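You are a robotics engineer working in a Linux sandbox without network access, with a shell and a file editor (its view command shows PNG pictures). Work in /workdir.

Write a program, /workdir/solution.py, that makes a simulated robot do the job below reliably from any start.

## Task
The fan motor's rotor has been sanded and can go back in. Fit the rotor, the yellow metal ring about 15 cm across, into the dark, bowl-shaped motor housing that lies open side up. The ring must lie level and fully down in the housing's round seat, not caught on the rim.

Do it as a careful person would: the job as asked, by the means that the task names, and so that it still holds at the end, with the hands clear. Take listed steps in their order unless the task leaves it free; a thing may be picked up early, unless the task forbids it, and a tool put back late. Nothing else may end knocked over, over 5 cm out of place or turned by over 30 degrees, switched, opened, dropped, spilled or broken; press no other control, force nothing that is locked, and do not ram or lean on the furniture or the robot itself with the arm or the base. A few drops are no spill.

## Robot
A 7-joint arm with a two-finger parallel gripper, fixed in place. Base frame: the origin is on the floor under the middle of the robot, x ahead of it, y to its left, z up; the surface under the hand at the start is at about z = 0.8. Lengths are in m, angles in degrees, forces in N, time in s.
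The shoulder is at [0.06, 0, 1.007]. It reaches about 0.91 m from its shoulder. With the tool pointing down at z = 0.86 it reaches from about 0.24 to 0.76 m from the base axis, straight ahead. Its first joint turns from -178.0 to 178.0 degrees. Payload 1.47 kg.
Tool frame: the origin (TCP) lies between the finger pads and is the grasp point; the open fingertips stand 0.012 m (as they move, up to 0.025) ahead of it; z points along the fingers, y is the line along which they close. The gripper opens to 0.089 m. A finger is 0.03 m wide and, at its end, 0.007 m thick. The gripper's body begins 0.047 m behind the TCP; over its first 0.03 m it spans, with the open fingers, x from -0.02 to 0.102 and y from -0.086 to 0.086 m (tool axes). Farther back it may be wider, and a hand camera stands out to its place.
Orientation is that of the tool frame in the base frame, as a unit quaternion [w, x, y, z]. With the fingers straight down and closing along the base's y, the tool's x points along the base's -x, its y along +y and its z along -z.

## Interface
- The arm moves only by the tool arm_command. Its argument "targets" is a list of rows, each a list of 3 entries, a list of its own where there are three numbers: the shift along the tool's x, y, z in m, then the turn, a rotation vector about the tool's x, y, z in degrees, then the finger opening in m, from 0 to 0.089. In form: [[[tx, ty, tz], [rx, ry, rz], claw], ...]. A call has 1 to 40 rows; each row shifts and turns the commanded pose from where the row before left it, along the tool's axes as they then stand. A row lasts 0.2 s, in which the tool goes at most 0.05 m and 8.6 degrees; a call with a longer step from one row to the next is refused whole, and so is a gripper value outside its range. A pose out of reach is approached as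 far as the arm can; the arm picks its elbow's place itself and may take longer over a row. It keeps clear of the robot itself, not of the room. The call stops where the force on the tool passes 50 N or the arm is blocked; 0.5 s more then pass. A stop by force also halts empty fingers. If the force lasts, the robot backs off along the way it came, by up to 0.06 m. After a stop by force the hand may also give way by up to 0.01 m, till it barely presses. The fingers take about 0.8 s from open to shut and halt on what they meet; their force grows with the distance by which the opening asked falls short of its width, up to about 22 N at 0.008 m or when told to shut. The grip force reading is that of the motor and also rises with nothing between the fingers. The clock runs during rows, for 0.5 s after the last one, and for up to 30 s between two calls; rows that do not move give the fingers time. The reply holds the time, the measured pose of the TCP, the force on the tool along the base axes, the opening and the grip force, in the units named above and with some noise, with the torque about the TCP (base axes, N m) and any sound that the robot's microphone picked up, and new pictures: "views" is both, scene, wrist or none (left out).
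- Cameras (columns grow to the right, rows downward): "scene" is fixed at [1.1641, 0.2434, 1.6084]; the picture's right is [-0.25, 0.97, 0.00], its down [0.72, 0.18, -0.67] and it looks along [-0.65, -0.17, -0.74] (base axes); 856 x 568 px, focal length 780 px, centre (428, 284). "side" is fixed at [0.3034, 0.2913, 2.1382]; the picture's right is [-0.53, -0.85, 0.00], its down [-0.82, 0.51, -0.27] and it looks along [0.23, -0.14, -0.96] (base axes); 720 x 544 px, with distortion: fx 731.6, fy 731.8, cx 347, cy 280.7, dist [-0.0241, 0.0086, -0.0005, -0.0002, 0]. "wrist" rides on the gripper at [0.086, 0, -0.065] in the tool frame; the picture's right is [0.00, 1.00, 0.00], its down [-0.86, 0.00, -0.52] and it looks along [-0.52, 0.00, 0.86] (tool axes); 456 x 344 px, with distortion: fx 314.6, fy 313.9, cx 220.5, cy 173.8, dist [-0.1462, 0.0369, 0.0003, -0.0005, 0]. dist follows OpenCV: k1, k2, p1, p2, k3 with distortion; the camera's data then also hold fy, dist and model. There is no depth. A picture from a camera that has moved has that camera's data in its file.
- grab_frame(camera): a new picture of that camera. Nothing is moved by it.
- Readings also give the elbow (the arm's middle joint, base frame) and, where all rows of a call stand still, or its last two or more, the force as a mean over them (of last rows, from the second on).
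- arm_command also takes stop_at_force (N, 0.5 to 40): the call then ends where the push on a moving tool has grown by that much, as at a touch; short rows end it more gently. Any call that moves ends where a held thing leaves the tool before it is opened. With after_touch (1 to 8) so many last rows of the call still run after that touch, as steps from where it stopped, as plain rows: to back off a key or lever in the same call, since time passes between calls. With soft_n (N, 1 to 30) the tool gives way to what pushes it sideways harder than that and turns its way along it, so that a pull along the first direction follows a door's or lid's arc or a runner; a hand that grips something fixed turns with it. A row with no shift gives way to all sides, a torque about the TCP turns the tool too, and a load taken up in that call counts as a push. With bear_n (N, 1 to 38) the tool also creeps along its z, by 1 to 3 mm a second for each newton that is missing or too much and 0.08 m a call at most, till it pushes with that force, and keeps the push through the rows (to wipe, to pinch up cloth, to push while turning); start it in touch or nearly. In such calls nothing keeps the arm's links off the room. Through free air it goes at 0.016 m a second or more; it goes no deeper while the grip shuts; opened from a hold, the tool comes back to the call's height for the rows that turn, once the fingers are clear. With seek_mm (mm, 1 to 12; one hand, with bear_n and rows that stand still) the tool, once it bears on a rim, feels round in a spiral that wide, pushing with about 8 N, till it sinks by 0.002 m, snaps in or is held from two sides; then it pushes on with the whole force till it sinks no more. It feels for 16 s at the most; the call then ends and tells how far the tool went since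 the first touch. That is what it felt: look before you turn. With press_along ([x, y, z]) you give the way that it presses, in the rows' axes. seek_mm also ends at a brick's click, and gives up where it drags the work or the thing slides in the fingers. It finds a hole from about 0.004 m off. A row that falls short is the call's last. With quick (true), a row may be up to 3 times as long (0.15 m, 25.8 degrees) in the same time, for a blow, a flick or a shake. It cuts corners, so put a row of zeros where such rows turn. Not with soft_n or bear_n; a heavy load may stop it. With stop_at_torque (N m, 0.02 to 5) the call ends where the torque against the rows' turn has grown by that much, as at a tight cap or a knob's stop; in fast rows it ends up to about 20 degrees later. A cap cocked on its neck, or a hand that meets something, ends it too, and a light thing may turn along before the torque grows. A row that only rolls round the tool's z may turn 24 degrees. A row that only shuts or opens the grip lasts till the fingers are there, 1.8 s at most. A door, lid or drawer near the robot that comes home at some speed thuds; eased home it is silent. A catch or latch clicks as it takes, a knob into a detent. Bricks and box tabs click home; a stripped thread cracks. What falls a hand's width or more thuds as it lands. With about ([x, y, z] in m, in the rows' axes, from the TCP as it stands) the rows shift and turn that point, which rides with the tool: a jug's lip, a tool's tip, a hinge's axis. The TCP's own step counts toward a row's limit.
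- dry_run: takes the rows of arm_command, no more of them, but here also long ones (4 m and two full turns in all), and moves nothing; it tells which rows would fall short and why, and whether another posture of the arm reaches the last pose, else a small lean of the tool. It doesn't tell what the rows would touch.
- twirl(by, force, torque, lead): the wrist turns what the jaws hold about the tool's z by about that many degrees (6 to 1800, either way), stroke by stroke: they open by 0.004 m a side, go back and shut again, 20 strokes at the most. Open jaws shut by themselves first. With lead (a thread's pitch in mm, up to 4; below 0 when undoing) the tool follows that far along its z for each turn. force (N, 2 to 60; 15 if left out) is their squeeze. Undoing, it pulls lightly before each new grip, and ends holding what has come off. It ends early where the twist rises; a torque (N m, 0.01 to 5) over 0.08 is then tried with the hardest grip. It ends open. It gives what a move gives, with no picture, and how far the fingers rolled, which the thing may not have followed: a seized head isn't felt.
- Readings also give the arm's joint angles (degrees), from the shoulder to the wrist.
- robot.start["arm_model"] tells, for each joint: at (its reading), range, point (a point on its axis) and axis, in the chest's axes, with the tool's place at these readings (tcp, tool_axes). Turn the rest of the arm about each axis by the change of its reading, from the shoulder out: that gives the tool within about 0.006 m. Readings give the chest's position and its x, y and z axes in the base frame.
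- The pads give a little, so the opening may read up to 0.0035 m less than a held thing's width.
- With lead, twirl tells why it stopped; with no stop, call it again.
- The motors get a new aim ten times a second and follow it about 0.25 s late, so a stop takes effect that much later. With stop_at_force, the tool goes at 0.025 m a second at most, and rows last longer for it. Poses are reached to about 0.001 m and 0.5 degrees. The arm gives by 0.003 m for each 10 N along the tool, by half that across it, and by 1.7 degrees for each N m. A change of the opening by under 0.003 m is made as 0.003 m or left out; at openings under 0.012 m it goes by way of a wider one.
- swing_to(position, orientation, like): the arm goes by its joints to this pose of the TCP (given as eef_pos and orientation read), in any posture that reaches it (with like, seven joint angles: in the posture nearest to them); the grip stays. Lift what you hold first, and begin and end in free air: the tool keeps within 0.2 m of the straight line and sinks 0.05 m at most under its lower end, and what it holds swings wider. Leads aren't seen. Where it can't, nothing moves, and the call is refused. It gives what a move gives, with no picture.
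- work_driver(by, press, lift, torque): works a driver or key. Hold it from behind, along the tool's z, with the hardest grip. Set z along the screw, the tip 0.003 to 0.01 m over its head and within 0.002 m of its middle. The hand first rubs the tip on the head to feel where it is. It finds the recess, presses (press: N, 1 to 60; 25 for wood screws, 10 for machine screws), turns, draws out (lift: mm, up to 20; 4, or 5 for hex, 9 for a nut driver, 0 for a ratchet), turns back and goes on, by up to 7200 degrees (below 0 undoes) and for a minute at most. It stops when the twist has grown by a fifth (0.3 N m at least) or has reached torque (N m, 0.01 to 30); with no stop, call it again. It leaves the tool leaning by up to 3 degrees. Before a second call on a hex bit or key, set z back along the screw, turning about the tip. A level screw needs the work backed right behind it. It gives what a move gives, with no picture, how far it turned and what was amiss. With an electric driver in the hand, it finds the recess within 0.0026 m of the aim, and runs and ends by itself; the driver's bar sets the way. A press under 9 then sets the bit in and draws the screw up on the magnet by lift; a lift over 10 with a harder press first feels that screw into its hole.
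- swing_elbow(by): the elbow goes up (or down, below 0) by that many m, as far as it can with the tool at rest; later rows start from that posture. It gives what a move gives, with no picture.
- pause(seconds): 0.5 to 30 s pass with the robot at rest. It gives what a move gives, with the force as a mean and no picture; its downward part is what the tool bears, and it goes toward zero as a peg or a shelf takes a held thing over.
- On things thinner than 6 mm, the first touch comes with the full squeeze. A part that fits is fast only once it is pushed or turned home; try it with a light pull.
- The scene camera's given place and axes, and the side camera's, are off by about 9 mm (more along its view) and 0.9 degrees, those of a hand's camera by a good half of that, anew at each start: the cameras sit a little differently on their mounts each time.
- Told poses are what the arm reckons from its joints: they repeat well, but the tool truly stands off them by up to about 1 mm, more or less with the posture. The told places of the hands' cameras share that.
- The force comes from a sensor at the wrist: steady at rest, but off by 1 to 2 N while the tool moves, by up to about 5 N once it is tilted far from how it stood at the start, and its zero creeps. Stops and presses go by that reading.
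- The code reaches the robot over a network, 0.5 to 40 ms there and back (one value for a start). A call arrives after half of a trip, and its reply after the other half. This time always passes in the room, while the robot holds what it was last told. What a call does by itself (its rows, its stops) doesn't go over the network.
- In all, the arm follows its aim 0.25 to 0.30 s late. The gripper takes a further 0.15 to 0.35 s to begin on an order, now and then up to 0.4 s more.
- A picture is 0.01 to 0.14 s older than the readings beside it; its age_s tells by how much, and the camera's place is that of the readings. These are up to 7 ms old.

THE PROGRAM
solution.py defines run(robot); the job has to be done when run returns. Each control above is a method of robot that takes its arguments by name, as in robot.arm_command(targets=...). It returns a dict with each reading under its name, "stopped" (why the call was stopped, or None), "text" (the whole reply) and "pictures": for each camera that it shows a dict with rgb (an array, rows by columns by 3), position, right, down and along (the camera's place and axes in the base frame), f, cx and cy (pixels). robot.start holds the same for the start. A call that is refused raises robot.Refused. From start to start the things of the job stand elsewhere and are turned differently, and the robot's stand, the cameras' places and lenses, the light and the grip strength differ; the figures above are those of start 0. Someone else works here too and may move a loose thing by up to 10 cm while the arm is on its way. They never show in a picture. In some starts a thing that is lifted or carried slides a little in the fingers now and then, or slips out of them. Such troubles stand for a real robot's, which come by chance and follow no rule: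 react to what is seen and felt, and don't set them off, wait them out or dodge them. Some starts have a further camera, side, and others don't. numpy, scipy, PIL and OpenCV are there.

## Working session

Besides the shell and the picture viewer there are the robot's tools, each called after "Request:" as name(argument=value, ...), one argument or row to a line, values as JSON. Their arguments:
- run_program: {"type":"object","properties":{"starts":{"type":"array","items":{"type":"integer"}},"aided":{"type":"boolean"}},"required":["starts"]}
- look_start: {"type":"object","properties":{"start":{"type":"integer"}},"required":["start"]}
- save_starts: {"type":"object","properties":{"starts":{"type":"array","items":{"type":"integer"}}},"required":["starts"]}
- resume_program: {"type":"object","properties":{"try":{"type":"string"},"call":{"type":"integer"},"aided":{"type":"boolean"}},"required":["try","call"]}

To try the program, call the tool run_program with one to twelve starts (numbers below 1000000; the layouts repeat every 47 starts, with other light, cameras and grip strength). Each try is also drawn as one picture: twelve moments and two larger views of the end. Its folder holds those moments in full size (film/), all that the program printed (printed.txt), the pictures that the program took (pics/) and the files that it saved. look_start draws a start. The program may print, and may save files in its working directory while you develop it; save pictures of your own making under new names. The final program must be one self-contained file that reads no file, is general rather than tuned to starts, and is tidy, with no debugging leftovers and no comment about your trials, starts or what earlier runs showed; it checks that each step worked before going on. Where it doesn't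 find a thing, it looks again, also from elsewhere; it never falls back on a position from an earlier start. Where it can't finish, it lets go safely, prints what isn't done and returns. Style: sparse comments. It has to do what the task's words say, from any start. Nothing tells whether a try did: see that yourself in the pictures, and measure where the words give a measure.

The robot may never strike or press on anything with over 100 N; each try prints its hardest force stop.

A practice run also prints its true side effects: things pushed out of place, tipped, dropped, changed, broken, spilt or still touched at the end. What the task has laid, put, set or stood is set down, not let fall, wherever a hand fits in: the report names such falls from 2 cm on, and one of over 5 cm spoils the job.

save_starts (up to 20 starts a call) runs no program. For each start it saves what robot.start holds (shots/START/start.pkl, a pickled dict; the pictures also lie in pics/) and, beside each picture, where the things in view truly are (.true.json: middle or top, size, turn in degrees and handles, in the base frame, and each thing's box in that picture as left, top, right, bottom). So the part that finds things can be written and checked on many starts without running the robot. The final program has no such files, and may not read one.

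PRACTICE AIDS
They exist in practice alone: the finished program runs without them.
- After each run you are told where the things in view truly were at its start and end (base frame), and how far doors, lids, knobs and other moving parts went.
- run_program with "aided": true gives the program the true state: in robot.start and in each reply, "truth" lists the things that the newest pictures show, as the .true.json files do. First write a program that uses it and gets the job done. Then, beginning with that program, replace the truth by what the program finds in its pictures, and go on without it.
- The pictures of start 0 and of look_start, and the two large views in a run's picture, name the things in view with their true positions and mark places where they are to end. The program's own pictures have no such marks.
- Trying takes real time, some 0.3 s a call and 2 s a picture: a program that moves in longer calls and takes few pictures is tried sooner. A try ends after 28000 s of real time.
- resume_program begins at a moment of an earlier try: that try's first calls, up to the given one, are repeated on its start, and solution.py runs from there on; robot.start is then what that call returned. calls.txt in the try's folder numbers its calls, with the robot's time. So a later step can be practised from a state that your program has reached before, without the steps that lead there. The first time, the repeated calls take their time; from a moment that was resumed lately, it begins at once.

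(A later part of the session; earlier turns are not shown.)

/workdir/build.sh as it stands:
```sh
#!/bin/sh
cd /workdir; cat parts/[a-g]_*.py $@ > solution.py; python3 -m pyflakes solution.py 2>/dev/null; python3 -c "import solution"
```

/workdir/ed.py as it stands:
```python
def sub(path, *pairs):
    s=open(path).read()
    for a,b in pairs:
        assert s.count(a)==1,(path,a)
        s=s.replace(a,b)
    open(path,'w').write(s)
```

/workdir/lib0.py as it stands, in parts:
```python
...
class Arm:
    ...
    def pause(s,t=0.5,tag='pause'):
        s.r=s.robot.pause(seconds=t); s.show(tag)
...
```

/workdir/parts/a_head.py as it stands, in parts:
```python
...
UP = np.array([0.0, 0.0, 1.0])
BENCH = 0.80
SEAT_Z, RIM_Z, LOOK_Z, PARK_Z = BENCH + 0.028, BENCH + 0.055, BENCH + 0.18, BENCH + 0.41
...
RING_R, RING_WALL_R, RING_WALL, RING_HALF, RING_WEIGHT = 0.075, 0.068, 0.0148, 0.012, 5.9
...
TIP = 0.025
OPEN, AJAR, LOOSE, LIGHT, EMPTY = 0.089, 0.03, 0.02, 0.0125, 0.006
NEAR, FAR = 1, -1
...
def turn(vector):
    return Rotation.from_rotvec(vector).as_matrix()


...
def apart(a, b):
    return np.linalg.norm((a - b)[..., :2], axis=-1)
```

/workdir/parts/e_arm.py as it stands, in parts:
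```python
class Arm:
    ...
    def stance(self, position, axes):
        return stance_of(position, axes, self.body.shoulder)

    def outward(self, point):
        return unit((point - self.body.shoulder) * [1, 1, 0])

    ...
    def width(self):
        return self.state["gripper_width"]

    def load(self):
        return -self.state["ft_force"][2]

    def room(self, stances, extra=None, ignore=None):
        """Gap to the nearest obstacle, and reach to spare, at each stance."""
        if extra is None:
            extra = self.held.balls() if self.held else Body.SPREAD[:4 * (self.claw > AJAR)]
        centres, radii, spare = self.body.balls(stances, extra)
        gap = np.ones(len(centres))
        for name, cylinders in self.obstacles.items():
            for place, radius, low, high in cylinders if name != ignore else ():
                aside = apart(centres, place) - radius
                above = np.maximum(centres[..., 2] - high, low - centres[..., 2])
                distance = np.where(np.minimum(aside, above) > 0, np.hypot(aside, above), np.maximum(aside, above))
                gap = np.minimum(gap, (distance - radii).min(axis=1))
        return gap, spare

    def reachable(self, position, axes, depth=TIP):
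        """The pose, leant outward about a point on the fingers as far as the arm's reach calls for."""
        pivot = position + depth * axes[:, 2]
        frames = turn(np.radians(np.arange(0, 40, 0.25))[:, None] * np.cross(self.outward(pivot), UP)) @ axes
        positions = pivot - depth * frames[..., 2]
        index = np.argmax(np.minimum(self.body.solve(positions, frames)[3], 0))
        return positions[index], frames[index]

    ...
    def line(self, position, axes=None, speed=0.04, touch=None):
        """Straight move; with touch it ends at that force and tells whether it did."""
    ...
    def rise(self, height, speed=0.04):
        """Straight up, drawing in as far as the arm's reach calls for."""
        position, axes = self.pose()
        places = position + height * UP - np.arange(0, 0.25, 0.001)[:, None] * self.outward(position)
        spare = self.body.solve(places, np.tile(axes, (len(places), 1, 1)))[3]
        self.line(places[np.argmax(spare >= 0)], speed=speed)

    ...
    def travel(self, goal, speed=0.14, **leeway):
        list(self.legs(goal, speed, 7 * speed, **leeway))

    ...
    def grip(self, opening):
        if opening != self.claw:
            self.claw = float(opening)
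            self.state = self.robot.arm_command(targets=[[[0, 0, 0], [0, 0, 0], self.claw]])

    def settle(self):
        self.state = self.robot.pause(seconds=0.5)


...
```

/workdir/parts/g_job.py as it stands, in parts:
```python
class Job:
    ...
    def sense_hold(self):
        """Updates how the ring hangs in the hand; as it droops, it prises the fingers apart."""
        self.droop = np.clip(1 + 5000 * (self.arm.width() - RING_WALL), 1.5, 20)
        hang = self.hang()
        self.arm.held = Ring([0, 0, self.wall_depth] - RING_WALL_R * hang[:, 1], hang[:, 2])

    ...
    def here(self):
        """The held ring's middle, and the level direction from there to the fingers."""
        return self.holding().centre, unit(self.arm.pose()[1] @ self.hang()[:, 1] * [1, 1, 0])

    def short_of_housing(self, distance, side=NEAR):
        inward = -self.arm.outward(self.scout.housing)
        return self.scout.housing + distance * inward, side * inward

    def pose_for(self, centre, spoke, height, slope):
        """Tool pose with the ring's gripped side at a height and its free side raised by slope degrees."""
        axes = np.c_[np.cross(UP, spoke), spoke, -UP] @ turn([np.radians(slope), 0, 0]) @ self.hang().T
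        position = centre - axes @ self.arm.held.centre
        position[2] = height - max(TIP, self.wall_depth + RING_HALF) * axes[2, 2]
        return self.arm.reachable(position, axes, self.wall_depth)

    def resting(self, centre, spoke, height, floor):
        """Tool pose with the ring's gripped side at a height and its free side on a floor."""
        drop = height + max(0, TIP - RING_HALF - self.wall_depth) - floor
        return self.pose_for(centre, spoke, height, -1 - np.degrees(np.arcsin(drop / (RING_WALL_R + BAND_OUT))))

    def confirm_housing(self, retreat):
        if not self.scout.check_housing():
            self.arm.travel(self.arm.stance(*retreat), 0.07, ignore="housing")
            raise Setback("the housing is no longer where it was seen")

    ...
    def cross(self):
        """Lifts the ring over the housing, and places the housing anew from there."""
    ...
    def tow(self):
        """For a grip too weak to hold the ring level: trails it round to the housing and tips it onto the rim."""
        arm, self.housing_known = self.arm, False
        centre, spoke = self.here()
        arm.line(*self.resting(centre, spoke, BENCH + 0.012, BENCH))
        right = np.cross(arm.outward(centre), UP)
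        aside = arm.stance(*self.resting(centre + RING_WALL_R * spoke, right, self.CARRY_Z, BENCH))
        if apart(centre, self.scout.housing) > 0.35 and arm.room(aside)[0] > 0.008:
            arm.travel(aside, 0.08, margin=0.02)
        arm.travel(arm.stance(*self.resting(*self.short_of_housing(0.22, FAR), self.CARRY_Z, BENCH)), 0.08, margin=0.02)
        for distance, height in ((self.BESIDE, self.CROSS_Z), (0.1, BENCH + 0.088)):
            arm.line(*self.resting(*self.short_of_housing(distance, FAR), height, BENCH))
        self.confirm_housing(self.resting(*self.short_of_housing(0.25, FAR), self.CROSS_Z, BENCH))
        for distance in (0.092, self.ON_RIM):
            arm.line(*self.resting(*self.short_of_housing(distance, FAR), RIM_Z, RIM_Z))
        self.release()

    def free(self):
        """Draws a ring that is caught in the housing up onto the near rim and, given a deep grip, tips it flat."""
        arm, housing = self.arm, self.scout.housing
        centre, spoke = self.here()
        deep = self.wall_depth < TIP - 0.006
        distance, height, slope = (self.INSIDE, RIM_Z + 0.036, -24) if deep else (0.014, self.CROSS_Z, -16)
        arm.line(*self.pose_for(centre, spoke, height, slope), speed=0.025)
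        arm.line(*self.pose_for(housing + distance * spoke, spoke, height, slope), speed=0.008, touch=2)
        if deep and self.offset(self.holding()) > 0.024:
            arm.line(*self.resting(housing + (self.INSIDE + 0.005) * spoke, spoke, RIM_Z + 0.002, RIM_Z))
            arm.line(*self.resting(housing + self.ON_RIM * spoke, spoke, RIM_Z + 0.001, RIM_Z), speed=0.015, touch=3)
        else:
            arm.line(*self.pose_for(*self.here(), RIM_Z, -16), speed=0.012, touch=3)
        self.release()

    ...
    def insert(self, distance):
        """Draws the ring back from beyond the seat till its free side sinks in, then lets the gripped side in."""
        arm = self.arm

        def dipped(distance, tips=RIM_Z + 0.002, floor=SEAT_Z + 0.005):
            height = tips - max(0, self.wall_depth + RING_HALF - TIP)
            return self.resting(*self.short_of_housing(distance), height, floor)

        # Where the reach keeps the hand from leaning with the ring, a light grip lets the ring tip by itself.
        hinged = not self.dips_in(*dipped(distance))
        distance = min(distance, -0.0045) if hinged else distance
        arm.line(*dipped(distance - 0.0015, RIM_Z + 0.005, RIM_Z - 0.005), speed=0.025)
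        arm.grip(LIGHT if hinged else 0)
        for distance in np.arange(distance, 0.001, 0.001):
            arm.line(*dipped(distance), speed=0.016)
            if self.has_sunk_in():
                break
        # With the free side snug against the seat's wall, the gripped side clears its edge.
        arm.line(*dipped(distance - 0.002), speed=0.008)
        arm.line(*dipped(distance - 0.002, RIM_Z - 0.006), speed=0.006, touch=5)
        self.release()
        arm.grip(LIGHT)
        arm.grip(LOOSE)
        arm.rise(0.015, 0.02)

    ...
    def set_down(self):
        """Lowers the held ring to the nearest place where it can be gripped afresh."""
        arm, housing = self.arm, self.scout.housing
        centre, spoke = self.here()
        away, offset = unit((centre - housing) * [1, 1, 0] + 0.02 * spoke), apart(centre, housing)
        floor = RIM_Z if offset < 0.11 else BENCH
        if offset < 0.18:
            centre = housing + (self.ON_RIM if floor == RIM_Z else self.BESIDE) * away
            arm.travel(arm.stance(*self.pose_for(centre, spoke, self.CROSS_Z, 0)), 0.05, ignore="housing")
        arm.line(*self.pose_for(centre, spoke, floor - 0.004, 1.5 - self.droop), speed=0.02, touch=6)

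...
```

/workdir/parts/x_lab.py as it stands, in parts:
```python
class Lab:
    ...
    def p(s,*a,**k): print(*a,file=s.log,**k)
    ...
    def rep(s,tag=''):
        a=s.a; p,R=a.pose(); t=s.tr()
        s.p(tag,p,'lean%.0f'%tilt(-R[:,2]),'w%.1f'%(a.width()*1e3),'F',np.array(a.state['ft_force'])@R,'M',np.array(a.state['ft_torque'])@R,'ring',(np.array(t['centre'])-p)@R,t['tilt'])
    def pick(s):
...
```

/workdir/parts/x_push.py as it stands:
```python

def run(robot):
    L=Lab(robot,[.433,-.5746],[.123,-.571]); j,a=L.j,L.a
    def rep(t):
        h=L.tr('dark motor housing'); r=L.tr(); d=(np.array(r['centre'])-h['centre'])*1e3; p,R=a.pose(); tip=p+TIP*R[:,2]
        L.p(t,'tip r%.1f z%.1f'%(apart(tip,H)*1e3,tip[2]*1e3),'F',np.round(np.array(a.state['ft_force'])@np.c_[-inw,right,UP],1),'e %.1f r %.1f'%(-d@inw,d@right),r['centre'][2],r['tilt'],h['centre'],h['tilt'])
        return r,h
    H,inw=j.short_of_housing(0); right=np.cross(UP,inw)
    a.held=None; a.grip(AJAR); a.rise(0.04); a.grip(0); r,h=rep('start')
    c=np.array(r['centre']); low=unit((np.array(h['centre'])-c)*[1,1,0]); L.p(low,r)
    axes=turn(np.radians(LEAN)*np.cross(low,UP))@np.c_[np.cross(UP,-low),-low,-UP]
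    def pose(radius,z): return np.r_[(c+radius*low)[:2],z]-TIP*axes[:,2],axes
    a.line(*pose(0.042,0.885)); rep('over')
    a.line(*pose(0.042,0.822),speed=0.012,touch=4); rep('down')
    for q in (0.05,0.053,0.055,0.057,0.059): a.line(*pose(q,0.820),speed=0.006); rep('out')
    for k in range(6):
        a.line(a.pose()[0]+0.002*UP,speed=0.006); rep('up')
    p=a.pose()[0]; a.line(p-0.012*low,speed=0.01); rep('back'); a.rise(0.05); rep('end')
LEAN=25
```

```bash
cd /workdir && cat runs/041_start132/log.txt | tail -14
```

```text
down tip r37.8 z822.7 F [-0.2  1.2  0.4] e -3.3 r 1.4 0.846 6 [0.433, -0.574, 0.827] 0
out tip r46.5 z819.7 F [-0.2  1.3  0.4] e -3.3 r 1.4 0.846 6 [0.433, -0.574, 0.827] 0
out tip r47.2 z820.1 F [-3.6  1.8  1. ] e -3.3 r 1.4 0.846 6 [0.433, -0.574, 0.827] 0
out tip r50.8 z820.0 F [-4.5  2.8  2.8] e -3.9 r 2.3 0.846 6 [0.436, -0.576, 0.827] 0
out tip r52.3 z820.3 F [-3.8  2.9  1.8] e -3.3 r 1.4 0.846 6 [0.437, -0.577, 0.827] 0
out tip r55.4 z820.0 F [-4.7  3.6  2.3] e -3.3 r 1.4 0.846 6 [0.439, -0.578, 0.827] 0
up tip r55.5 z820.1 F [-3.5  3.6  0.4] e -3.9 r 2.3 0.846 6 [0.44, -0.578, 0.827] 0
up tip r55.8 z821.3 F [-1.4  2.5 -1. ] e -3.3 r 1.4 0.846 6 [0.44, -0.578, 0.827] 0
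up tip r56.5 z825.1 F [-1.5  2.1 -0.6] e -3.3 r 1.4 0.846 6 [0.44, -0.579, 0.827] 0
up tip r57.0 z827.9 F [-0.4  1.4  0.5] e -3.3 r 1.4 0.846 6 [0.44, -0.579, 0.827] 0
up tip r57.1 z829.5 F [-0.3  1.1  0.4] e -3.3 r 1.4 0.846 6 [0.44, -0.579, 0.827] 0
up tip r57.0 z831.7 F [-0.   1.2  0.2] e -3.3 r 1.4 0.846 6 [0.44, -0.579, 0.827] 0
back tip r45.0 z831.6 F [-0.1  1.1  0.6] e -3.3 r 1.4 0.846 6 [0.44, -0.579, 0.827] 0
end tip r45.1 z881.6 F [-0.   1.3  0.2] e -3.3 r 1.4 0.846 6 [0.44, -0.579, 0.827] 0
```

```bash
cd /workdir && python3 - <<'EOF'
s=open('parts/x_push.py').read()
s=s[:s.index("    axes=turn(")]+'''    axes=np.c_[np.cross(UP,-low),-low,-UP]
    def pose(radius,z): return a.reachable(np.r_[(c+radius*low)[:2],z]-TIP*axes[:,2],axes)
    for q,z in ((-0.066,0.86),(0.060,0.84)):
        a.line(*pose(q,0.885)); a.line(*pose(q,z),speed=0.006,touch=4); rep('touch')
        for f in (10,20,35):
            a.state=robot.arm_command(targets=[[[0,0,0],[0,0,0],0]]*8,bear_n=f); rep('f%d'%f)
        a.line(*pose(q,0.885)); rep('end')
'''
open('parts/x_push.py','w').write(s)
EOF
./build.sh parts/x_lab.py parts/x_push.py
```

```text
(no output)
```

Request:
resume_program(
  try="038_start132",
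  call=260,
  aided=true,
)

```text
start 132: the program ran to its end; ended at 433 s after 37 calls; force stops 0; side effects: none; picture: runs/042_start132/film.png
truly, at the start (base frame, m): rotor ring middle [0.051, -0.787, 0.815], turned 0.0 degrees; rotor seat of the housing top [0.438, -0.576, 0.828], turned 0.0 degrees; steel pipe stand middle [0.125, -0.576, 0.953], turned 0.0 degrees; old dusting brush middle [-0.105, -0.58, 0.806], turned -38.0 degrees; knotted cable stub middle [-0.165, -0.568, 0.804], turned 0.0 degrees; yellow wire offcut middle [-0.162, -0.59, 0.801], turned 0.0 degrees; tangled white offcut middle [-0.146, -0.605, 0.801], turned 0.0 degrees; capacitor lead middle [-0.168, -0.61, 0.806]; capacitor lead middle [-0.165, -0.617, 0.805]; old silver capacitor middle [-0.211, -0.619, 0.813], turned -69.0 degrees; torn foil wrapper middle [-0.092, -0.716, 0.813], its own corners [[-0.104, -0.757, 0.82], [-0.053, -0.733, 0.806], [-0.08, -0.676, 0.804], [-0.131, -0.7, 0.816]], 100% lying open; thin green wire middle [-0.304, -0.599, 0.801]; small hub screw middle [-0.187, -0.756, 0.863], turned 0.0 degrees; slotted blade screw middle [-0.234, -0.695, 0.817], turned 0.0 degrees; slotted blade screw middle [-0.109, -0.755, 0.817], turned 0.0 degrees; black taped joint middle [0.197, -0.665, 0.809], turned -15.0 degrees
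truly, at the end (base frame, m): rotor ring middle [0.431, -0.572, 0.846], turned 6.0 degrees; rotor seat of the housing top [0.434, -0.574, 0.828], turned -3.0 degrees; dark motor housing middle [0.434, -0.574, 0.827], turned -3.0 degrees; old ball bearing middle [0.434, -0.574, 0.816], turned -3.0 degrees; tan oil bottle middle [0.385, -0.726, 0.859], turned 0.0 degrees; red nozzle cap middle [0.385, -0.726, 0.939], turned 0.0 degrees; small brass nut middle [0.458, -0.826, 0.802], turned 10.0 degrees; white terminal link middle [0.476, -0.831, 0.801], turned -25.0 degrees; black stator lead middle [0.365, -0.845, 0.856]; jaw of the red combination pliers middle [0.234, -0.699, 0.81], turned to 0.0 degrees (shut 0.0, open 32.0); grey vent grille middle [0.638, -0.813, 0.815], turned 0.0 degrees; red combination pliers middle [0.216, -0.693, 0.81], turned -148.0 degrees; dark grey water bottle middle [0.485, -0.887, 0.929], turned 0.0 degrees; white wire curl middle [0.204, -0.681, 0.804], turned 0.0 degrees; black taped joint middle [0.197, -0.665, 0.809], turned -15.0 degrees; wound stator middle [0.383, -0.873, 0.872], turned -14.0 degrees
truly, parts that move: jaw of the red combination pliers turns from 0 (shut) to 32 (open) degrees: 0 at the start, 0 to 0 on the way, 0 at the end
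```

```bash
cd /workdir && cat runs/042_start132/log.txt | tail -10; ls runs/042_start132/pics | head -4
```

```text
touch tip r69.3 z864.4 F [-0.3  0.5  0.9] e -3.3 r 1.4 0.846 6 [0.433, -0.574, 0.827] 0
f10 tip r68.8 z864.1 F [-2.7  0.1  9.8] e -3.3 r 1.4 0.846 6 [0.433, -0.574, 0.827] 0
f20 tip r68.7 z864.0 F [-8.  -0.5 19.5] e -3.3 r 1.4 0.846 6 [0.433, -0.574, 0.827] 0
f35 tip r68.0 z863.7 F [-13.5  -0.3  34. ] e -3.3 r 1.4 0.846 6 [0.433, -0.574, 0.827] 0
end tip r69.6 z864.0 F [2.6 0.7 5.3] e -3.3 r 1.4 0.846 6 [0.433, -0.574, 0.827] 0
touch tip r54.5 z850.1 F [-0.3  0.6  1. ] e -3.3 r 1.4 0.846 6 [0.433, -0.574, 0.827] 0
f10 tip r55.7 z849.7 F [-3.8  1.  10.2] e -3.3 r 1.4 0.846 6 [0.433, -0.574, 0.827] 0
f20 tip r57.6 z850.1 F [-4.7  1.  18.8] e -3.3 r 1.4 0.846 6 [0.433, -0.574, 0.827] 0
f35 tip r60.0 z849.8 F [-11.7   1.5  33.7] e -3.9 r 2.3 0.847 7 [0.435, -0.574, 0.828] 1
end tip r53.6 z852.9 F [-0.4  0.8  0.3] e -3.3 r 1.4 0.846 6 [0.434, -0.574, 0.827] 0
306_wrist.json
306_wrist.png
307_wrist.json
307_wrist.png
```

```bash
cd /workdir && ls runs/038_start132/pics | grep png | sed -n 18,32p | tr '\n' ' '; python3 - <<'EOF'
import cv2,glob
f=sorted(glob.glob('/workdir/runs/042_start132/pics/*wrist.png'))
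import numpy as np
ims=[cv2.resize(cv2.imread(f[i]),None,fx=1.8,fy=1.8,interpolation=cv2.INTER_CUBIC) for i in (0,2)]
cv2.imwrite('/tmp/m.png',np.hstack(ims))
EOF
```

```text
089_wrist.png 096_wrist.png 100_wrist.png 104_wrist.png 118_wrist.png 134_wrist.png 137_wrist.png 140_wrist.png 155_wrist.png 158_wrist.png 161_wrist.png 166_wrist.png 179_wrist.png 182_wrist.png 186_wrist.png 
```

View /tmp/m.png

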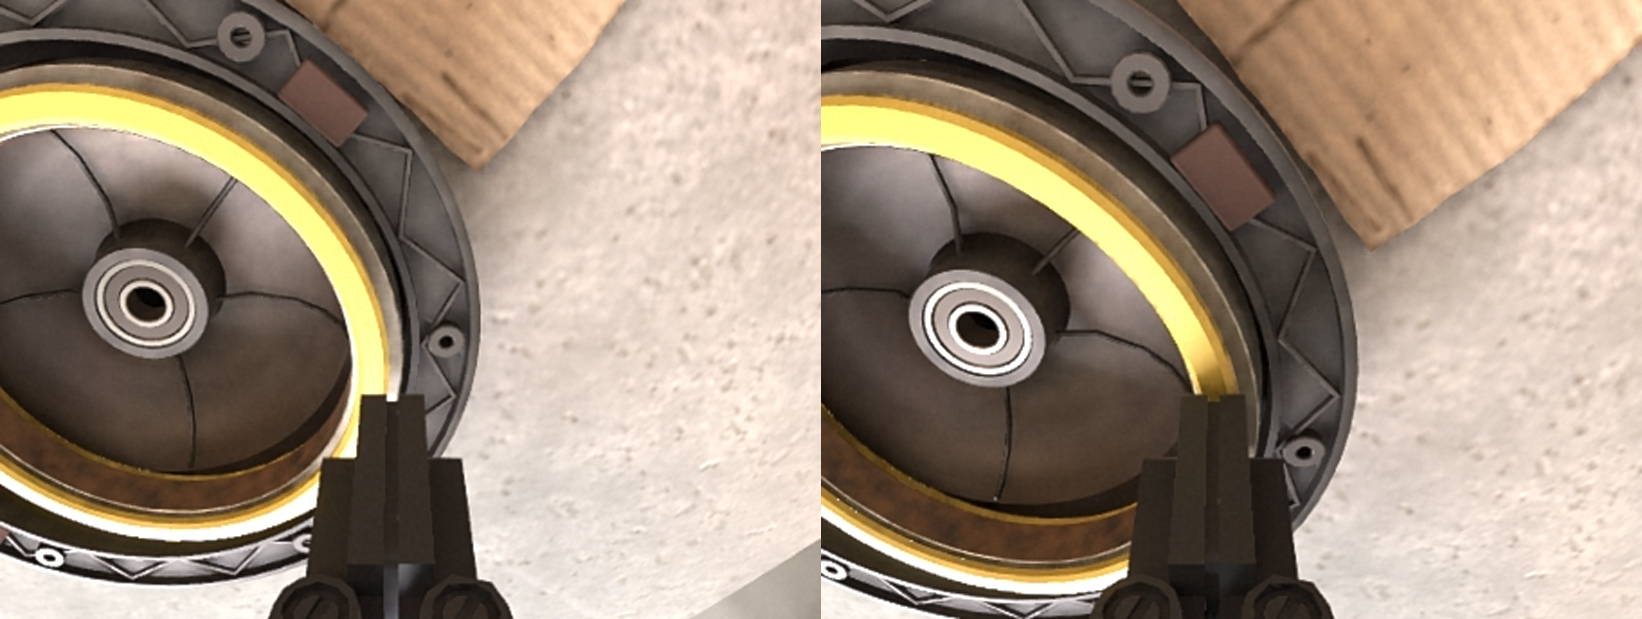

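```bash
cd /workdir && cat > parts/x_push.py <<'EOF'

def run(robot):
    L=Lab(robot,[.4313,-.5746],[.123,-.571]); j,a=L.j,L.a
    def rep(t):
        T={t['name']:t for t in robot.grab_frame(camera='wrist')['truth']}
        h=T['dark motor housing']; r=T['rotor ring']; d=(np.array(r['centre'])-h['centre'])*1e3; p,R=a.pose()
        L.p(t,a.state['time'],np.round(p*1e3),'w',a.width(),'F',np.round(np.array(a.state['ft_force'])@np.c_[-inw,right,UP],1),'Tx %.2f'%(a.state['ft_torque']@R[:,0]),'e %.1f'%(-d@inw),r['centre'][2],r['tilt'],h['centre'],h['tilt'])
    H,inw=j.short_of_housing(0); right=np.cross(UP,inw)
    j.wall_depth=0.0267; j.sense_hold(); rep('start')
    centre,spoke=j.here()
    a.line(*j.pose_for(centre, spoke, RIM_Z-0.004, -11), speed=0.02); rep('up')
    for k in range(7):
        a.state=robot.pause(seconds=2); rep('wait')
    h,s=0.012,-16
    a.line(*j.pose_for(centre, spoke, RIM_Z+h, s), speed=0.025); rep('up%d'%s)
    h,s=0.03,-23
    a.line(*j.pose_for(centre, spoke, RIM_Z+h, s), speed=0.025); rep('up%d'%s)
    for d in (0.012,0.02,0.028,0.035):
        a.line(*j.pose_for(H+d*spoke, spoke, RIM_Z+h, s), speed=0.008); rep('d%.0f'%(d*1e3))
EOF
./build.sh parts/x_lab.py parts/x_push.py
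```

```text
(no output)
```

Request:
resume_program(
  try="038_start132",
  call=260,
  aided=true,
)

```text
start 132: the program ran to its end; ended at 425 s after 29 calls; force stops 0; side effects: rotor is still touched; picture: runs/043_start132/film.png
truly, at the start (base frame, m): rotor ring middle [0.051, -0.787, 0.815], turned 0.0 degrees; rotor seat of the housing top [0.438, -0.576, 0.828], turned 0.0 degrees; steel pipe stand middle [0.125, -0.576, 0.953], turned 0.0 degrees; old dusting brush middle [-0.105, -0.58, 0.806], turned -38.0 degrees; knotted cable stub middle [-0.165, -0.568, 0.804], turned 0.0 degrees; yellow wire offcut middle [-0.162, -0.59, 0.801], turned 0.0 degrees; tangled white offcut middle [-0.146, -0.605, 0.801], turned 0.0 degrees; capacitor lead middle [-0.168, -0.61, 0.806]; capacitor lead middle [-0.165, -0.617, 0.805]; old silver capacitor middle [-0.211, -0.619, 0.813], turned -69.0 degrees; torn foil wrapper middle [-0.092, -0.716, 0.813], its own corners [[-0.104, -0.757, 0.82], [-0.053, -0.733, 0.806], [-0.08, -0.676, 0.804], [-0.131, -0.7, 0.816]], 100% lying open; thin green wire middle [-0.304, -0.599, 0.801]; small hub screw middle [-0.187, -0.756, 0.863], turned 0.0 degrees; slotted blade screw middle [-0.234, -0.695, 0.817], turned 0.0 degrees; slotted blade screw middle [-0.109, -0.755, 0.817], turned 0.0 degrees; black taped joint middle [0.197, -0.665, 0.809], turned -15.0 degrees
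truly, at the end (base frame, m): rotor ring middle [0.391, -0.555, 0.856], turned 6.0 degrees; rotor seat of the housing top [0.413, -0.563, 0.828], turned -3.0 degrees; dark motor housing middle [0.413, -0.563, 0.827], turned -3.0 degrees; old ball bearing middle [0.413, -0.563, 0.816], turned -3.0 degrees; red nozzle cap middle [0.385, -0.726, 0.939], turned 0.0 degrees; tan oil bottle middle [0.385, -0.726, 0.859], turned 0.0 degrees; red combination pliers middle [0.216, -0.693, 0.81], turned -148.0 degrees; steel pipe stand middle [0.125, -0.576, 0.953], turned 0.0 degrees; black taped joint middle [0.197, -0.665, 0.809], turned -15.0 degrees; jaw of the red combination pliers middle [0.234, -0.699, 0.81], turned to 0.0 degrees (shut 0.0, open 32.0); white wire curl middle [0.204, -0.681, 0.804], turned 0.0 degrees; torn cardboard scrap middle [0.194, -0.748, 0.805], turned 0.0 degrees; black stator lead middle [0.365, -0.845, 0.856]; small brass nut middle [0.458, -0.826, 0.802], turned 10.0 degrees; white terminal link middle [0.476, -0.831, 0.801], turned -25.0 degrees; brown wire offcut middle [0.146, -0.774, 0.804], turned 0.0 degrees
truly, parts that move: jaw of the red combination pliers turns from 0 (shut) to 32 (open) degrees: 0 at the start, 0 to 0 on the way, 0 at the end
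```

```bash
cd /workdir && cat runs/043_start132/log.txt
```

```text
start 397.2 [ 382. -528.  879.] w 0.0149 F [ 2.2 -1.1  2.4] Tx 0.01 e -3.3 0.846 6 [0.433, -0.574, 0.827] 0
up 398.4 [ 382. -529.  885.] w 0.0149 F [ 0.1  0.2 -5.5] Tx -0.02 e -2.5 0.849 9 [0.431, -0.572, 0.83] 3
wait 400.9 [ 382. -529.  886.] w 0.0149 F [-1.6  0.1 -5.1] Tx -0.08 e -2.5 0.85 9 [0.431, -0.572, 0.83] 3
wait 403.4 [ 382. -529.  886.] w 0.0149 F [-1.6  0.3 -4.9] Tx -0.05 e -2.5 0.85 9 [0.431, -0.572, 0.83] 3
wait 405.9 [ 382. -530.  888.] w 0.0149 F [-1.8  0.5 -2. ] Tx 0.03 e -2.5 0.85 10 [0.431, -0.573, 0.827] 0
wait 408.4 [ 382. -530.  887.] w 0.0149 F [-1.1  0.7 -1.7] Tx 0.05 e -2.5 0.85 10 [0.431, -0.573, 0.827] 0
wait 411.0 [ 382. -530.  887.] w 0.0149 F [-1.2  0.7 -1.9] Tx 0.04 e -2.5 0.85 10 [0.431, -0.573, 0.827] 0
wait 413.5 [ 382. -530.  887.] w 0.0149 F [-1.1  1.  -1.8] Tx 0.05 e -2.5 0.85 10 [0.431, -0.573, 0.827] 0
wait 416.0 [ 382. -530.  887.] w 0.0149 F [-1.2  0.8 -2. ] Tx 0.05 e -2.5 0.85 10 [0.431, -0.573, 0.827] 0
up-16 417.3 [ 386. -532.  905.] w 0.0152 F [-3.1 -0.1 -1. ] Tx -0.05 e -5.2 0.854 23 [0.431, -0.573, 0.827] 0
up-23 418.7 [ 390. -533.  921.] w 0.0152 F [-2.2 -1.7 -2.7] Tx -0.12 e -9.0 0.856 37 [0.431, -0.574, 0.827] 0
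d12 420.4 [ 383. -530.  921.] w 0.0143 F [ 0.2 -2.3 -4.4] Tx -0.07 e -15.6 0.857 38 [0.431, -0.574, 0.827] 0
d20 421.9 [ 376. -526.  922.] w 0.0139 F [ 1.4 -1.4 -4.8] Tx -0.02 e -17.3 0.857 38 [0.422, -0.573, 0.827] 0
d28 423.5 [ 371. -521.  921.] w 0.0136 F [ 1.2  0.3 -3.5] Tx 0.04 e -18.1 0.857 37 [0.417, -0.569, 0.827] 0
d35 425.0 [ 367. -515.  921.] w 0.0133 F [ 2.2 -0.1 -3.5] Tx 0.05 e -18.7 0.856 37 [0.413, -0.563, 0.827] 0
```

```bash
cd /workdir && for d in runs/037_* runs/038_*; do python3 - $d <<'EOF'
import sys,re,numpy as np
d=sys.argv[1]; L=open(d+'/out.txt').read().split('\n')
def v(l): return np.array([float(x) for x in re.search(r'\[([^\]]*)\]',l).group(1).replace(',',' ').split()])
i=[k for k,l in enumerate(L) if l.startswith('> insert')][0]
hb=[k for k,l in enumerate(L) if 'search_hub' in l]
b=[k for k in hb if k<i]; a=[k for k in hb if k>i]
chk,prev,aft=v(L[b[-1]]),v(L[b[-2]]),v(L[a[0]])
o=chk-[.06,0,0];o[2]=0;o/=np.linalg.norm(o);s=np.cross([0,0,1],o)
f=lambda x:'%5.1f %5.1f'%(1e3*x@o,1e3*x@s)
rows=[]
for l in L[i+1:]:
    if l.startswith('>'): break
    if ' arm ' in l:
        p=v(l);F=v(l[l.index(' F '):]); rows.append('%.1f/%.0f/%.1f'%(1e3*(p-aft)@o+60,1e3*p[2]-800,F@o))
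print(d[9:],'prev',f(prev-aft),'chk',f(chk-aft),'|',*rows[:-2])
EOF
done
```

```text
start114 prev  -0.0   0.9 chk  -0.4   0.0 | -3.5/85/0.2 -3.8/82/-0.1 -1.9/82/0.0 -2.7/78/1.1 -2.5/78/-1.3
start115 prev  -0.3  -1.9 chk  -1.4  -0.2 | -2.2/86/0.1 -0.7/83/-0.9 -2.3/82/1.6 -6.8/78/-0.4 -0.6/82/-1.6 -2.5/74/1.1 -2.5/73/0.6
start116 prev  -2.4   0.2 chk  -1.7   0.1 | -5.2/85/-0.2 -4.7/82/0.7 -2.6/82/-0.9 -4.2/78/0.5 -3.7/78/-2.8
start117 prev  -1.1   0.1 chk  -2.2  -0.4 | -3.7/85/-0.0 -2.7/82/-0.5 -4.3/82/0.5 -4.7/82/1.5 -5.8/82/-0.4 -4.4/81/-2.6 -4.6/77/1.2 -4.7/77/1.5
start118 prev  -0.0  -0.2 chk  -0.4  -0.2 | -4.0/84/0.1 -3.6/83/-0.1 -1.9/81/0.3 -2.8/78/0.3 -2.4/77/0.8
start119 prev  -0.4   1.2 chk  -0.6   0.4 | -4.3/86/-0.3 -3.6/81/-0.0 -2.3/82/-0.3 -2.8/78/1.0 -2.2/79/-1.2
start121 prev  -1.0  -1.1 chk  -2.5   0.4 | -5.1/85/0.1 -3.0/83/-0.1 -4.5/81/1.3 -5.5/82/-0.8 -4.2/82/-2.8 -3.8/78/-1.1 -4.0/78/-1.4
start122 prev  -1.4  -0.7 chk  -1.3  -0.1 | -5.1/86/0.6 -4.6/81/0.2 -3.4/82/-0.3 -2.8/78/1.6 -2.5/78/-2.4
start123 prev   0.5   0.1 chk  -0.4  -0.0 | -5.2/86/-0.1 -3.9/81/-0.1 -1.6/82/0.0 -2.8/77/1.4 -3.6/78/-0.2
start124 prev   0.5   0.6 chk  -0.5  -0.2 | -4.7/85/-0.3 -3.1/81/-0.4 -1.7/81/-0.3 -2.6/78/0.9 -2.2/78/2.3
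start125 prev  -1.2   0.0 chk  -0.8   0.5 | -5.2/84/-0.3 -3.2/82/-0.2 -2.5/81/-1.0 -3.5/78/1.4 -3.1/78/-0.4
start126 prev  -3.5   0.9 chk  -3.4   0.9 | -5.6/85/0.3 -2.9/82/0.5 -5.2/81/-0.2 -3.7/82/-2.4 -3.9/77/0.6 -4.0/77/1.4
start127 prev  -0.3   0.7 chk  -1.2   0.1 | -5.5/85/-0.1 -4.1/82/-0.1 -3.2/82/-0.1 -3.5/76/1.6 -2.9/77/-0.4
start128 prev  -1.9   0.5 chk  -2.1  -0.4 | -6.8/85/0.2 -4.8/81/0.4 -4.3/82/0.2 -4.0/77/1.6 -3.5/78/-0.8
start129 prev  -2.6   0.5 chk  -1.9   0.3 | -3.7/85/-0.2 -1.6/82/0.6 -2.7/82/1.8 -4.5/81/-0.8 -3.3/81/-1.8 -3.1/75/-2.4 -3.3/75/2.3
start130 prev  -4.2  -0.8 chk  -3.7  -1.0 | -4.5/87/0.4 -3.5/84/0.4 -4.0/83/2.1 -7.9/79/0.6 -5.8/82/-1.7 -4.7/75/-1.0 -4.3/74/2.2
start131 prev  -0.7   1.4 chk  -1.0   0.0 | -5.3/85/-0.1 -4.7/83/-0.4 -2.5/82/-0.4 -3.8/78/1.7 -3.4/78/-2.3
start132 prev  -0.9   0.4 chk  -3.4   0.2 | -8.5/84/-0.1 -6.5/83/0.0 -5.8/81/-1.1 -6.6/79/0.2 -5.6/79/-0.5
start133 prev  -2.2   2.3 chk  -2.8   0.4 | -6.7/85/-0.2 -6.2/81/0.3 -2.8/82/-1.8 -4.8/77/2.0 -4.7/77/1.2
start134 prev   0.3  -0.2 chk   0.0   0.0 | -4.9/84/-0.4 -4.3/82/-0.2 -1.5/82/-0.5 -3.2/78/1.4 -3.1/78/-2.3
start135 prev  -1.3  -0.1 chk  -1.1   0.1 | -4.7/85/-0.3 -4.2/82/-0.2 -2.8/81/-2.0 -3.3/75/1.4 -2.7/75/-1.5
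start136 prev  -2.2  -0.6 chk  -1.7  -0.0 | -5.8/85/-0.0 -5.0/81/-0.3 -3.1/82/-1.7 -3.7/78/0.6 -3.0/78/0.9
```

```bash
cd /workdir && python3 - <<'EOF'
from ed import sub
sub('parts/g_job.py',
('''        centre, spoke = self.here()
        arm.line(*self.resting(centre, spoke, BENCH + 0.012, BENCH))
        right = np.cross(arm.outward(centre), UP)
        aside = arm.stance(*self.resting(centre + RING_WALL_R * spoke, right, self.CARRY_Z, BENCH))
        if apart(centre, self.scout.housing) > 0.35 and arm.room(aside)[0] > 0.008:
            arm.travel(aside, 0.08, margin=0.02)
        arm.travel(arm.stance(*self.resting(*self.short_of_housing(0.22, FAR), self.CARRY_Z, BENCH)), 0.08, margin=0.02)
        for distance, height in ((self.BESIDE, self.CROSS_Z), (0.1, BENCH + 0.088)):
            arm.line(*self.resting(*self.short_of_housing(distance, FAR), height, BENCH))
        self.confirm_housing(self.resting(*self.short_of_housing(0.25, FAR), self.CROSS_Z, BENCH))
''','''        (centre, spoke), floor = self.here(), BENCH - 0.006
        arm.line(*self.resting(centre, spoke, BENCH + 0.012, floor))
        right = np.cross(arm.outward(centre), UP)
        aside = arm.stance(*self.resting(centre + RING_WALL_R * spoke, right, self.CARRY_Z, floor))
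        if apart(centre, self.scout.housing) > 0.35 and arm.room(aside)[0] > 0.008:
            arm.travel(aside, 0.08, margin=0.02)
        arm.travel(arm.stance(*self.resting(*self.short_of_housing(0.22, FAR), self.CARRY_Z, floor)), 0.08, margin=0.02)
        for distance, height in ((self.BESIDE, self.CROSS_Z), (0.1, BENCH + 0.088)):
            arm.line(*self.resting(*self.short_of_housing(distance, FAR), height, floor))
'''),
('''    def free(self):
        """Draws a ring that is caught in the housing up onto the near rim and, given a deep grip, tips it flat."""
        arm, housing = self.arm, self.scout.housing
        centre, spoke = self.here()
        deep = self.wall_depth < TIP - 0.006
''','''    def unjam(self):
        """A cocked ring lifts the housing with it; held just clear, the housing sinks off by its own weight."""
        self.arm.rise(0.008, 0.02)
        for _ in range(25):
            self.arm.settle()
            if self.arm.load() - self.tare < 0.65 * RING_WEIGHT:
                return

    def free(self):
        """Draws a ring that is caught in the housing up onto the near rim and, given a deep grip, tips it flat."""
        arm, housing = self.arm, self.scout.housing
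        centre, spoke = self.here()
        deep = self.wall_depth < TIP - 0.006
        if not deep:
            self.unjam()
'''),
('''        arm.grip(LIGHT if hinged else 0)
        for distance in np.arange''','''        calm = arm.resistance()
        arm.grip(LIGHT if hinged else 0)
        for distance in np.arange'''),
('''        arm.line(*dipped(distance - 0.002), speed=0.008)
        arm.line(*dipped(distance - 0.002, RIM_Z - 0.006), speed=0.006, touch=5)
''','''        for distance in distance - np.arange(0.002, 0.007, 0.0015):
            arm.line(*dipped(distance), speed=0.008)
            if arm.resistance() > calm + 1.5:
                break
        arm.line(*dipped(distance, RIM_Z - 0.006), speed=0.006, touch=5)
'''),
("1.5 - self.droop), speed=0.02, touch=6)","1.5 - self.droop), speed=0.01, touch=6)"))
sub('parts/e_arm.py',('''    def room(self''','''    def resistance(self):
        """The force that holds the tool back from going outward."""
        return -self.outward(self.pose()[0]) @ self.state["ft_force"]

    def room(self'''))
EOF
sed -i 's/^SAGS, DROPS, ROUNDS, SEED = .*/SAGS, DROPS, ROUNDS, SEED = 2, 1, 24, 0/' parts/x_loop.py; ./build.sh parts/x_trace.py parts/x_loop.py
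```

```text
(no output)
```

Request:
run_program(
  starts=[126,130,132,0,1,26],
  aided=true,
)

```text
start 126: the program ran to its end; ended at 260 s after 151 calls; force stops 0; side effects: none; picture: runs/044_start126/film.png
truly, at the start (base frame, m): rotor ring middle [0.001, -0.787, 0.815], turned 0.0 degrees; rotor seat of the housing top [0.388, -0.576, 0.828], turned 0.0 degrees; steel pipe stand middle [0.075, -0.576, 0.953], turned 0.0 degrees; old dusting brush middle [-0.155, -0.58, 0.806], turned -38.0 degrees; black taped joint middle [0.147, -0.665, 0.809], turned -15.0 degrees; knotted cable stub middle [-0.215, -0.568, 0.804], turned 0.0 degrees; red combination pliers middle [0.166, -0.693, 0.81], turned -148.0 degrees
truly, at the end (base frame, m): rotor ring middle [0.386, -0.581, 0.84], turned -173.0 degrees; rotor seat of the housing top [0.385, -0.58, 0.828], turned -1.0 degrees; red nozzle cap middle [0.335, -0.726, 0.939], turned 0.0 degrees; dark motor housing middle [0.385, -0.58, 0.827], turned -1.0 degrees; tan oil bottle middle [0.335, -0.726, 0.859], turned 0.0 degrees; steel pipe stand middle [0.075, -0.576, 0.953], turned 0.0 degrees; old ball bearing middle [0.385, -0.58, 0.816], turned -1.0 degrees; red combination pliers middle [0.166, -0.693, 0.81], turned -148.0 degrees; jaw of the red combination pliers middle [0.184, -0.699, 0.81], turned to 0.0 degrees (shut 0.0, open 32.0); black taped joint middle [0.147, -0.665, 0.809], turned -15.0 degrees; white wire curl middle [0.154, -0.681, 0.804], turned 0.0 degrees; blue bottle cap middle [0.435, -0.887, 1.052], turned 0.0 degrees; black stator lead middle [0.315, -0.845, 0.856]; torn cardboard scrap middle [0.144, -0.748, 0.805], turned 0.0 degrees;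 dark grey water bottle middle [0.435, -0.887, 0.929], turned 0.0 degrees; wound stator middle [0.333, -0.873, 0.872], turned -14.0 degrees
truly, parts that move: jaw of the red combination pliers turns from 0 (shut) to 32 (open) degrees: -0 at the start, -0 to -0 on the way, 0 at the end; jaw of the old red pliers turns from 0 (shut) to 32 (open) degrees: 0 at the start, 0 to 0 on the way, 0 at the end

start 130: the program ran to its end; ended at 608 s after 401 calls; force stops 0; side effects: none; picture: runs/044_start130/film.png
truly, at the start (base frame, m): rotor ring middle [0.051, -0.787, 0.815], turned 0.0 degrees; rotor seat of the housing top [0.438, -0.576, 0.828], turned 0.0 degrees; dark motor housing middle [0.438, -0.576, 0.827], turned 0.0 degrees; old ball bearing middle [0.438, -0.576, 0.816], turned 0.0 degrees; steel pipe stand middle [0.125, -0.576, 0.953], turned 0.0 degrees
truly, at the end (base frame, m): rotor ring middle [0.432, -0.572, 0.846], turned -177.0 degrees; rotor seat of the housing top [0.429, -0.57, 0.828], turned -2.0 degrees; dark motor housing middle [0.429, -0.57, 0.827], turned -2.0 degrees; old ball bearing middle [0.429, -0.57, 0.816], turned -2.0 degrees; red nozzle cap middle [0.385, -0.726, 0.939], turned 0.0 degrees; tan oil bottle middle [0.385, -0.726, 0.859], turned 0.0 degrees; red combination pliers middle [0.216, -0.693, 0.81], turned -148.0 degrees; jaw of the red combination pliers middle [0.234, -0.699, 0.81], turned to -0.0 degrees (shut 0.0, open 32.0); black taped joint middle [0.197, -0.665, 0.809], turned -15.0 degrees; steel pipe stand middle [0.125, -0.575, 0.953], turned 0.0 degrees; black stator lead middle [0.365, -0.845, 0.856]; small brass nut middle [0.458, -0.826, 0.802], turned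 10.0 degrees; torn cardboard scrap middle [0.194, -0.748, 0.805], turned 0.0 degrees; white terminal link middle [0.476, -0.831, 0.801], turned -25.0 degrees; wound stator middle [0.383, -0.873, 0.872], turned -15.0 degrees; dark grey water bottle middle [0.485, -0.887, 0.929], turned 0.0 degrees
truly, parts that move: jaw of the red combination pliers turns from 0 (shut) to 32 (open) degrees: -0 at the start, -0 to -0 on the way, -0 at the end; jaw of the old red pliers turns from 0 (shut) to 32 (open) degrees: 0 at the start, 0 to 0 on the way, 0 at the end

start 132: the program ran to its end; ended at 392 s after 238 calls; force stops 0; side effects: none; picture: runs/044_start132/film.png
truly, at the start (base frame, m): rotor ring middle [0.051, -0.787, 0.815], turned 0.0 degrees; rotor seat of the housing top [0.438, -0.576, 0.828], turned 0.0 degrees; steel pipe stand middle [0.125, -0.576, 0.953], turned 0.0 degrees; old dusting brush middle [-0.105, -0.58, 0.806], turned -38.0 degrees; knotted cable stub middle [-0.165, -0.568, 0.804], turned 0.0 degrees; yellow wire offcut middle [-0.162, -0.59, 0.801], turned 0.0 degrees; tangled white offcut middle [-0.146, -0.605, 0.801], turned 0.0 degrees; capacitor lead middle [-0.168, -0.61, 0.806]; capacitor lead middle [-0.165, -0.617, 0.805]; old silver capacitor middle [-0.211, -0.619, 0.813], turned -69.0 degrees; torn foil wrapper middle [-0.092, -0.716, 0.813], its own corners [[-0.104, -0.757, 0.82], [-0.053, -0.733, 0.806], [-0.08, -0.676, 0.804], [-0.131, -0.7, 0.816]], 100% lying open; thin green wire middle [-0.304, -0.599, 0.801]; small hub screw middle [-0.187, -0.756, 0.863], turned 0.0 degrees; slotted blade screw middle [-0.234, -0.695, 0.817], turned 0.0 degrees; slotted blade screw middle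 [-0.109, -0.755, 0.817], turned 0.0 degrees; black taped joint middle [0.197, -0.665, 0.809], turned -15.0 degrees
truly, at the end (base frame, m): rotor ring middle [0.423, -0.571, 0.84], turned -154.0 degrees; rotor seat of the housing top [0.423, -0.57, 0.828], turned -1.0 degrees; red nozzle cap middle [0.385, -0.726, 0.939], turned 0.0 degrees; steel pipe stand middle [0.125, -0.575, 0.953], turned 0.0 degrees; dark motor housing middle [0.423, -0.57, 0.827], turned -1.0 degrees; tan oil bottle middle [0.385, -0.726, 0.859], turned 0.0 degrees; old ball bearing middle [0.423, -0.57, 0.816], turned -1.0 degrees; red combination pliers middle [0.216, -0.693, 0.81], turned -148.0 degrees; jaw of the red combination pliers middle [0.234, -0.699, 0.81], turned to 0.0 degrees (shut 0.0, open 32.0); black taped joint middle [0.197, -0.665, 0.809], turned -15.0 degrees; white wire curl middle [0.204, -0.68, 0.804], turned 0.0 degrees; black stator lead middle [0.365, -0.845, 0.856]; torn cardboard scrap middle [0.194, -0.748, 0.805], turned 0.0 degrees; blue bottle cap middle [0.485, -0.887, 1.052], turned 0.0 degrees; wound stator middle [0.383, -0.873, 0.872], turned -15.0 degrees; red stator lead middle [0.352, -0.891, 0.863]
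truly, parts that move: jaw of the red combination pliers turns from 0 (shut) to 32 (open) degrees: -0 at the start, -0 to -0 on the way, 0 at the end; jaw of the old red pliers turns from 0 (shut) to 32 (open) degrees: 0 at the start, 0 to 0 on the way, -0 at the end

start 0: the program ran to its end; ended at 262 s after 155 calls; force stops 0; side effects: none; picture: runs/044_start0/film.png
truly, at the start (base frame, m): rotor ring middle [0.787, -0.049, 0.815], turned 90.0 degrees; rotor seat of the housing top [0.576, 0.338, 0.828], turned 90.0 degrees; steel pipe stand middle [0.576, 0.025, 0.953], turned 90.0 degrees; dark motor housing middle [0.576, 0.338, 0.827], turned 90.0 degrees; old ball bearing middle [0.576, 0.338, 0.816], turned 90.0 degrees; red nozzle cap middle [0.726, 0.285, 0.939], turned 90.0 degrees; tan oil bottle middle [0.726, 0.285, 0.859], turned 90.0 degrees
truly, at the end (base frame, m): rotor ring middle [0.579, 0.34, 0.84], turned -96.0 degrees; rotor seat of the housing top [0.579, 0.339, 0.828], turned 89.0 degrees; red nozzle cap middle [0.726, 0.285, 0.939], turned 90.0 degrees; tan oil bottle middle [0.726, 0.285, 0.859], turned 90.0 degrees; dark motor housing middle [0.579, 0.339, 0.827], turned 89.0 degrees; steel pipe stand middle [0.575, 0.025, 0.953], turned 90.0 degrees; old ball bearing middle [0.579, 0.339, 0.816], turned 89.0 degrees; red combination pliers middle [0.693, 0.117, 0.81], turned -58.0 degrees; jaw of the red combination pliers middle [0.699, 0.134, 0.81], turned to -0.0 degrees (shut 0.0, open 32.0); black taped joint middle [0.665, 0.097, 0.809], turned 75.0 degrees; blue bottle cap middle [0.886, 0.385, 1.052], turned 90.0 degrees; black stator lead middle [0.845, 0.265, 0.856]; torn cardboard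 scrap middle [0.748, 0.094, 0.805], turned 90.0 degrees; dark grey water bottle middle [0.886, 0.385, 0.929], turned 90.0 degrees; wound stator middle [0.873, 0.283, 0.872], turned 76.0 degrees; white terminal link middle [0.831, 0.377, 0.801], turned 65.0 degrees
truly, parts that move: jaw of the red combination pliers turns from 0 (shut) to 32 (open) degrees: -0 at the start, -0 to -0 on the way, -0 at the end; jaw of the old red pliers turns from 0 (shut) to 32 (open) degrees: 0 at the start, 0 to 0 on the way, 0 at the end

start 1: the program ran to its end; ended at 323 s after 204 calls; force stops 0; side effects: none; picture: runs/044_start1/film.png
truly, at the start (base frame, m): rotor ring middle [0.051, -0.787, 0.815], turned 0.0 degrees; rotor seat of the housing top [0.438, -0.576, 0.828], turned 0.0 degrees; steel pipe stand middle [0.125, -0.576, 0.953], turned 0.0 degrees; black taped joint middle [0.197, -0.665, 0.809], turned -15.0 degrees; red nozzle cap middle [0.385, -0.726, 0.939], turned 0.0 degrees; red combination pliers middle [0.216, -0.693, 0.81], turned -148.0 degrees; white wire curl middle [0.204, -0.681, 0.804], turned 0.0 degrees; dark motor housing middle [0.438, -0.576, 0.827], turned 0.0 degrees; jaw of the red combination pliers middle [0.234, -0.699, 0.81], turned to -0.0 degrees (shut 0.0, open 32.0); old ball bearing middle [0.438, -0.576, 0.816], turned 0.0 degrees; bare copper offcut middle [0.176, -0.708, 0.804], turned 0.0 degrees; tan oil bottle middle [0.385, -0.726, 0.859], turned 0.0 degrees
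truly, at the end (base frame, m): rotor ring middle [0.439, -0.573, 0.84], turned -176.0 degrees; rotor seat of the housing top [0.438, -0.573, 0.828], turned 0.0 degrees; red nozzle cap middle [0.385, -0.726, 0.939], turned 0.0 degrees; dark motor housing middle [0.438, -0.573, 0.827], turned 0.0 degrees; tan oil bottle middle [0.385, -0.726, 0.859], turned 0.0 degrees; old ball bearing middle [0.438, -0.573, 0.816], turned 0.0 degrees; steel pipe stand middle [0.125, -0.575, 0.953], turned 0.0 degrees; red combination pliers middle [0.216, -0.693, 0.81], turned -148.0 degrees; jaw of the red combination pliers middle [0.234, -0.699, 0.81], turned to -0.0 degrees (shut 0.0, open 32.0); black taped joint middle [0.197, -0.665, 0.809], turned -15.0 degrees; white wire curl middle [0.204, -0.681, 0.804], turned 0.0 degrees; blue bottle cap middle [0.485, -0.887, 1.052], turned 0.0 degrees; black stator lead middle [0.365, -0.845, 0.856]; torn cardboard scrap middle [0.194, -0.748, 0.805], turned 0.0 degrees; dark grey water bottle middle [0.485, -0.887, 0.929], turned 0.0 degrees; wound stator middle [0.383, -0.873, 0.872], turned -15.0 degrees
truly, parts that move: jaw of the red combination pliers turns from 0 (shut) to 32 (open) degrees: -0 at the start, -0 to -0 on the way, -0 at the end; jaw of the old red pliers turns from 0 (shut) to 32 (open) degrees: 0 at the start, 0 to 0 on the way, 0 at the end

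start 26: the program ran to its end; ended at 266 s after 162 calls; force stops 0; side effects: none; picture: runs/044_start26/film.png
truly, at the start (base frame, m): rotor ring middle [0.201, -0.787, 0.815], turned 0.0 degrees; rotor seat of the housing top [0.588, -0.576, 0.828], turned 0.0 degrees; steel pipe stand middle [0.275, -0.576, 0.953], turned 0.0 degrees
truly, at the end (base frame, m): rotor ring middle [0.595, -0.578, 0.84], turned -163.0 degrees; rotor seat of the housing top [0.593, -0.577, 0.828], turned 1.0 degrees; red nozzle cap middle [0.535, -0.726, 0.939], turned 0.0 degrees; tan oil bottle middle [0.535, -0.726, 0.859], turned 0.0 degrees; dark motor housing middle [0.593, -0.577, 0.827], turned 1.0 degrees; steel pipe stand middle [0.275, -0.575, 0.953], turned 0.0 degrees; old ball bearing middle [0.593, -0.577, 0.816], turned 1.0 degrees; red combination pliers middle [0.366, -0.693, 0.81], turned -148.0 degrees; jaw of the red combination pliers middle [0.384, -0.699, 0.81], turned to -0.0 degrees (shut 0.0, open 32.0); black taped joint middle [0.347, -0.665, 0.809], turned -15.0 degrees; white wire curl middle [0.354, -0.681, 0.804], turned 0.0 degrees; blue bottle cap middle [0.635, -0.887, 1.052], turned 0.0 degrees; black stator lead middle [0.515, -0.845, 0.856]; torn cardboard scrap middle [0.344, -0.748, 0.805], turned 0.0 degrees; dark grey water bottle middle [0.635, -0.887, 0.929], turned 0.0 degrees; wound stator middle [0.533, -0.873, 0.872], turned -15.0 degrees
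truly, parts that move: jaw of the red combination pliers turns from 0 (shut) to 32 (open) degrees: -0 at the start, -0 to -0 on the way, -0 at the end; jaw of the old red pliers turns from 0 (shut) to 32 (open) degrees: 0 at the start, 0 to 0 on the way, 0 at the end
```

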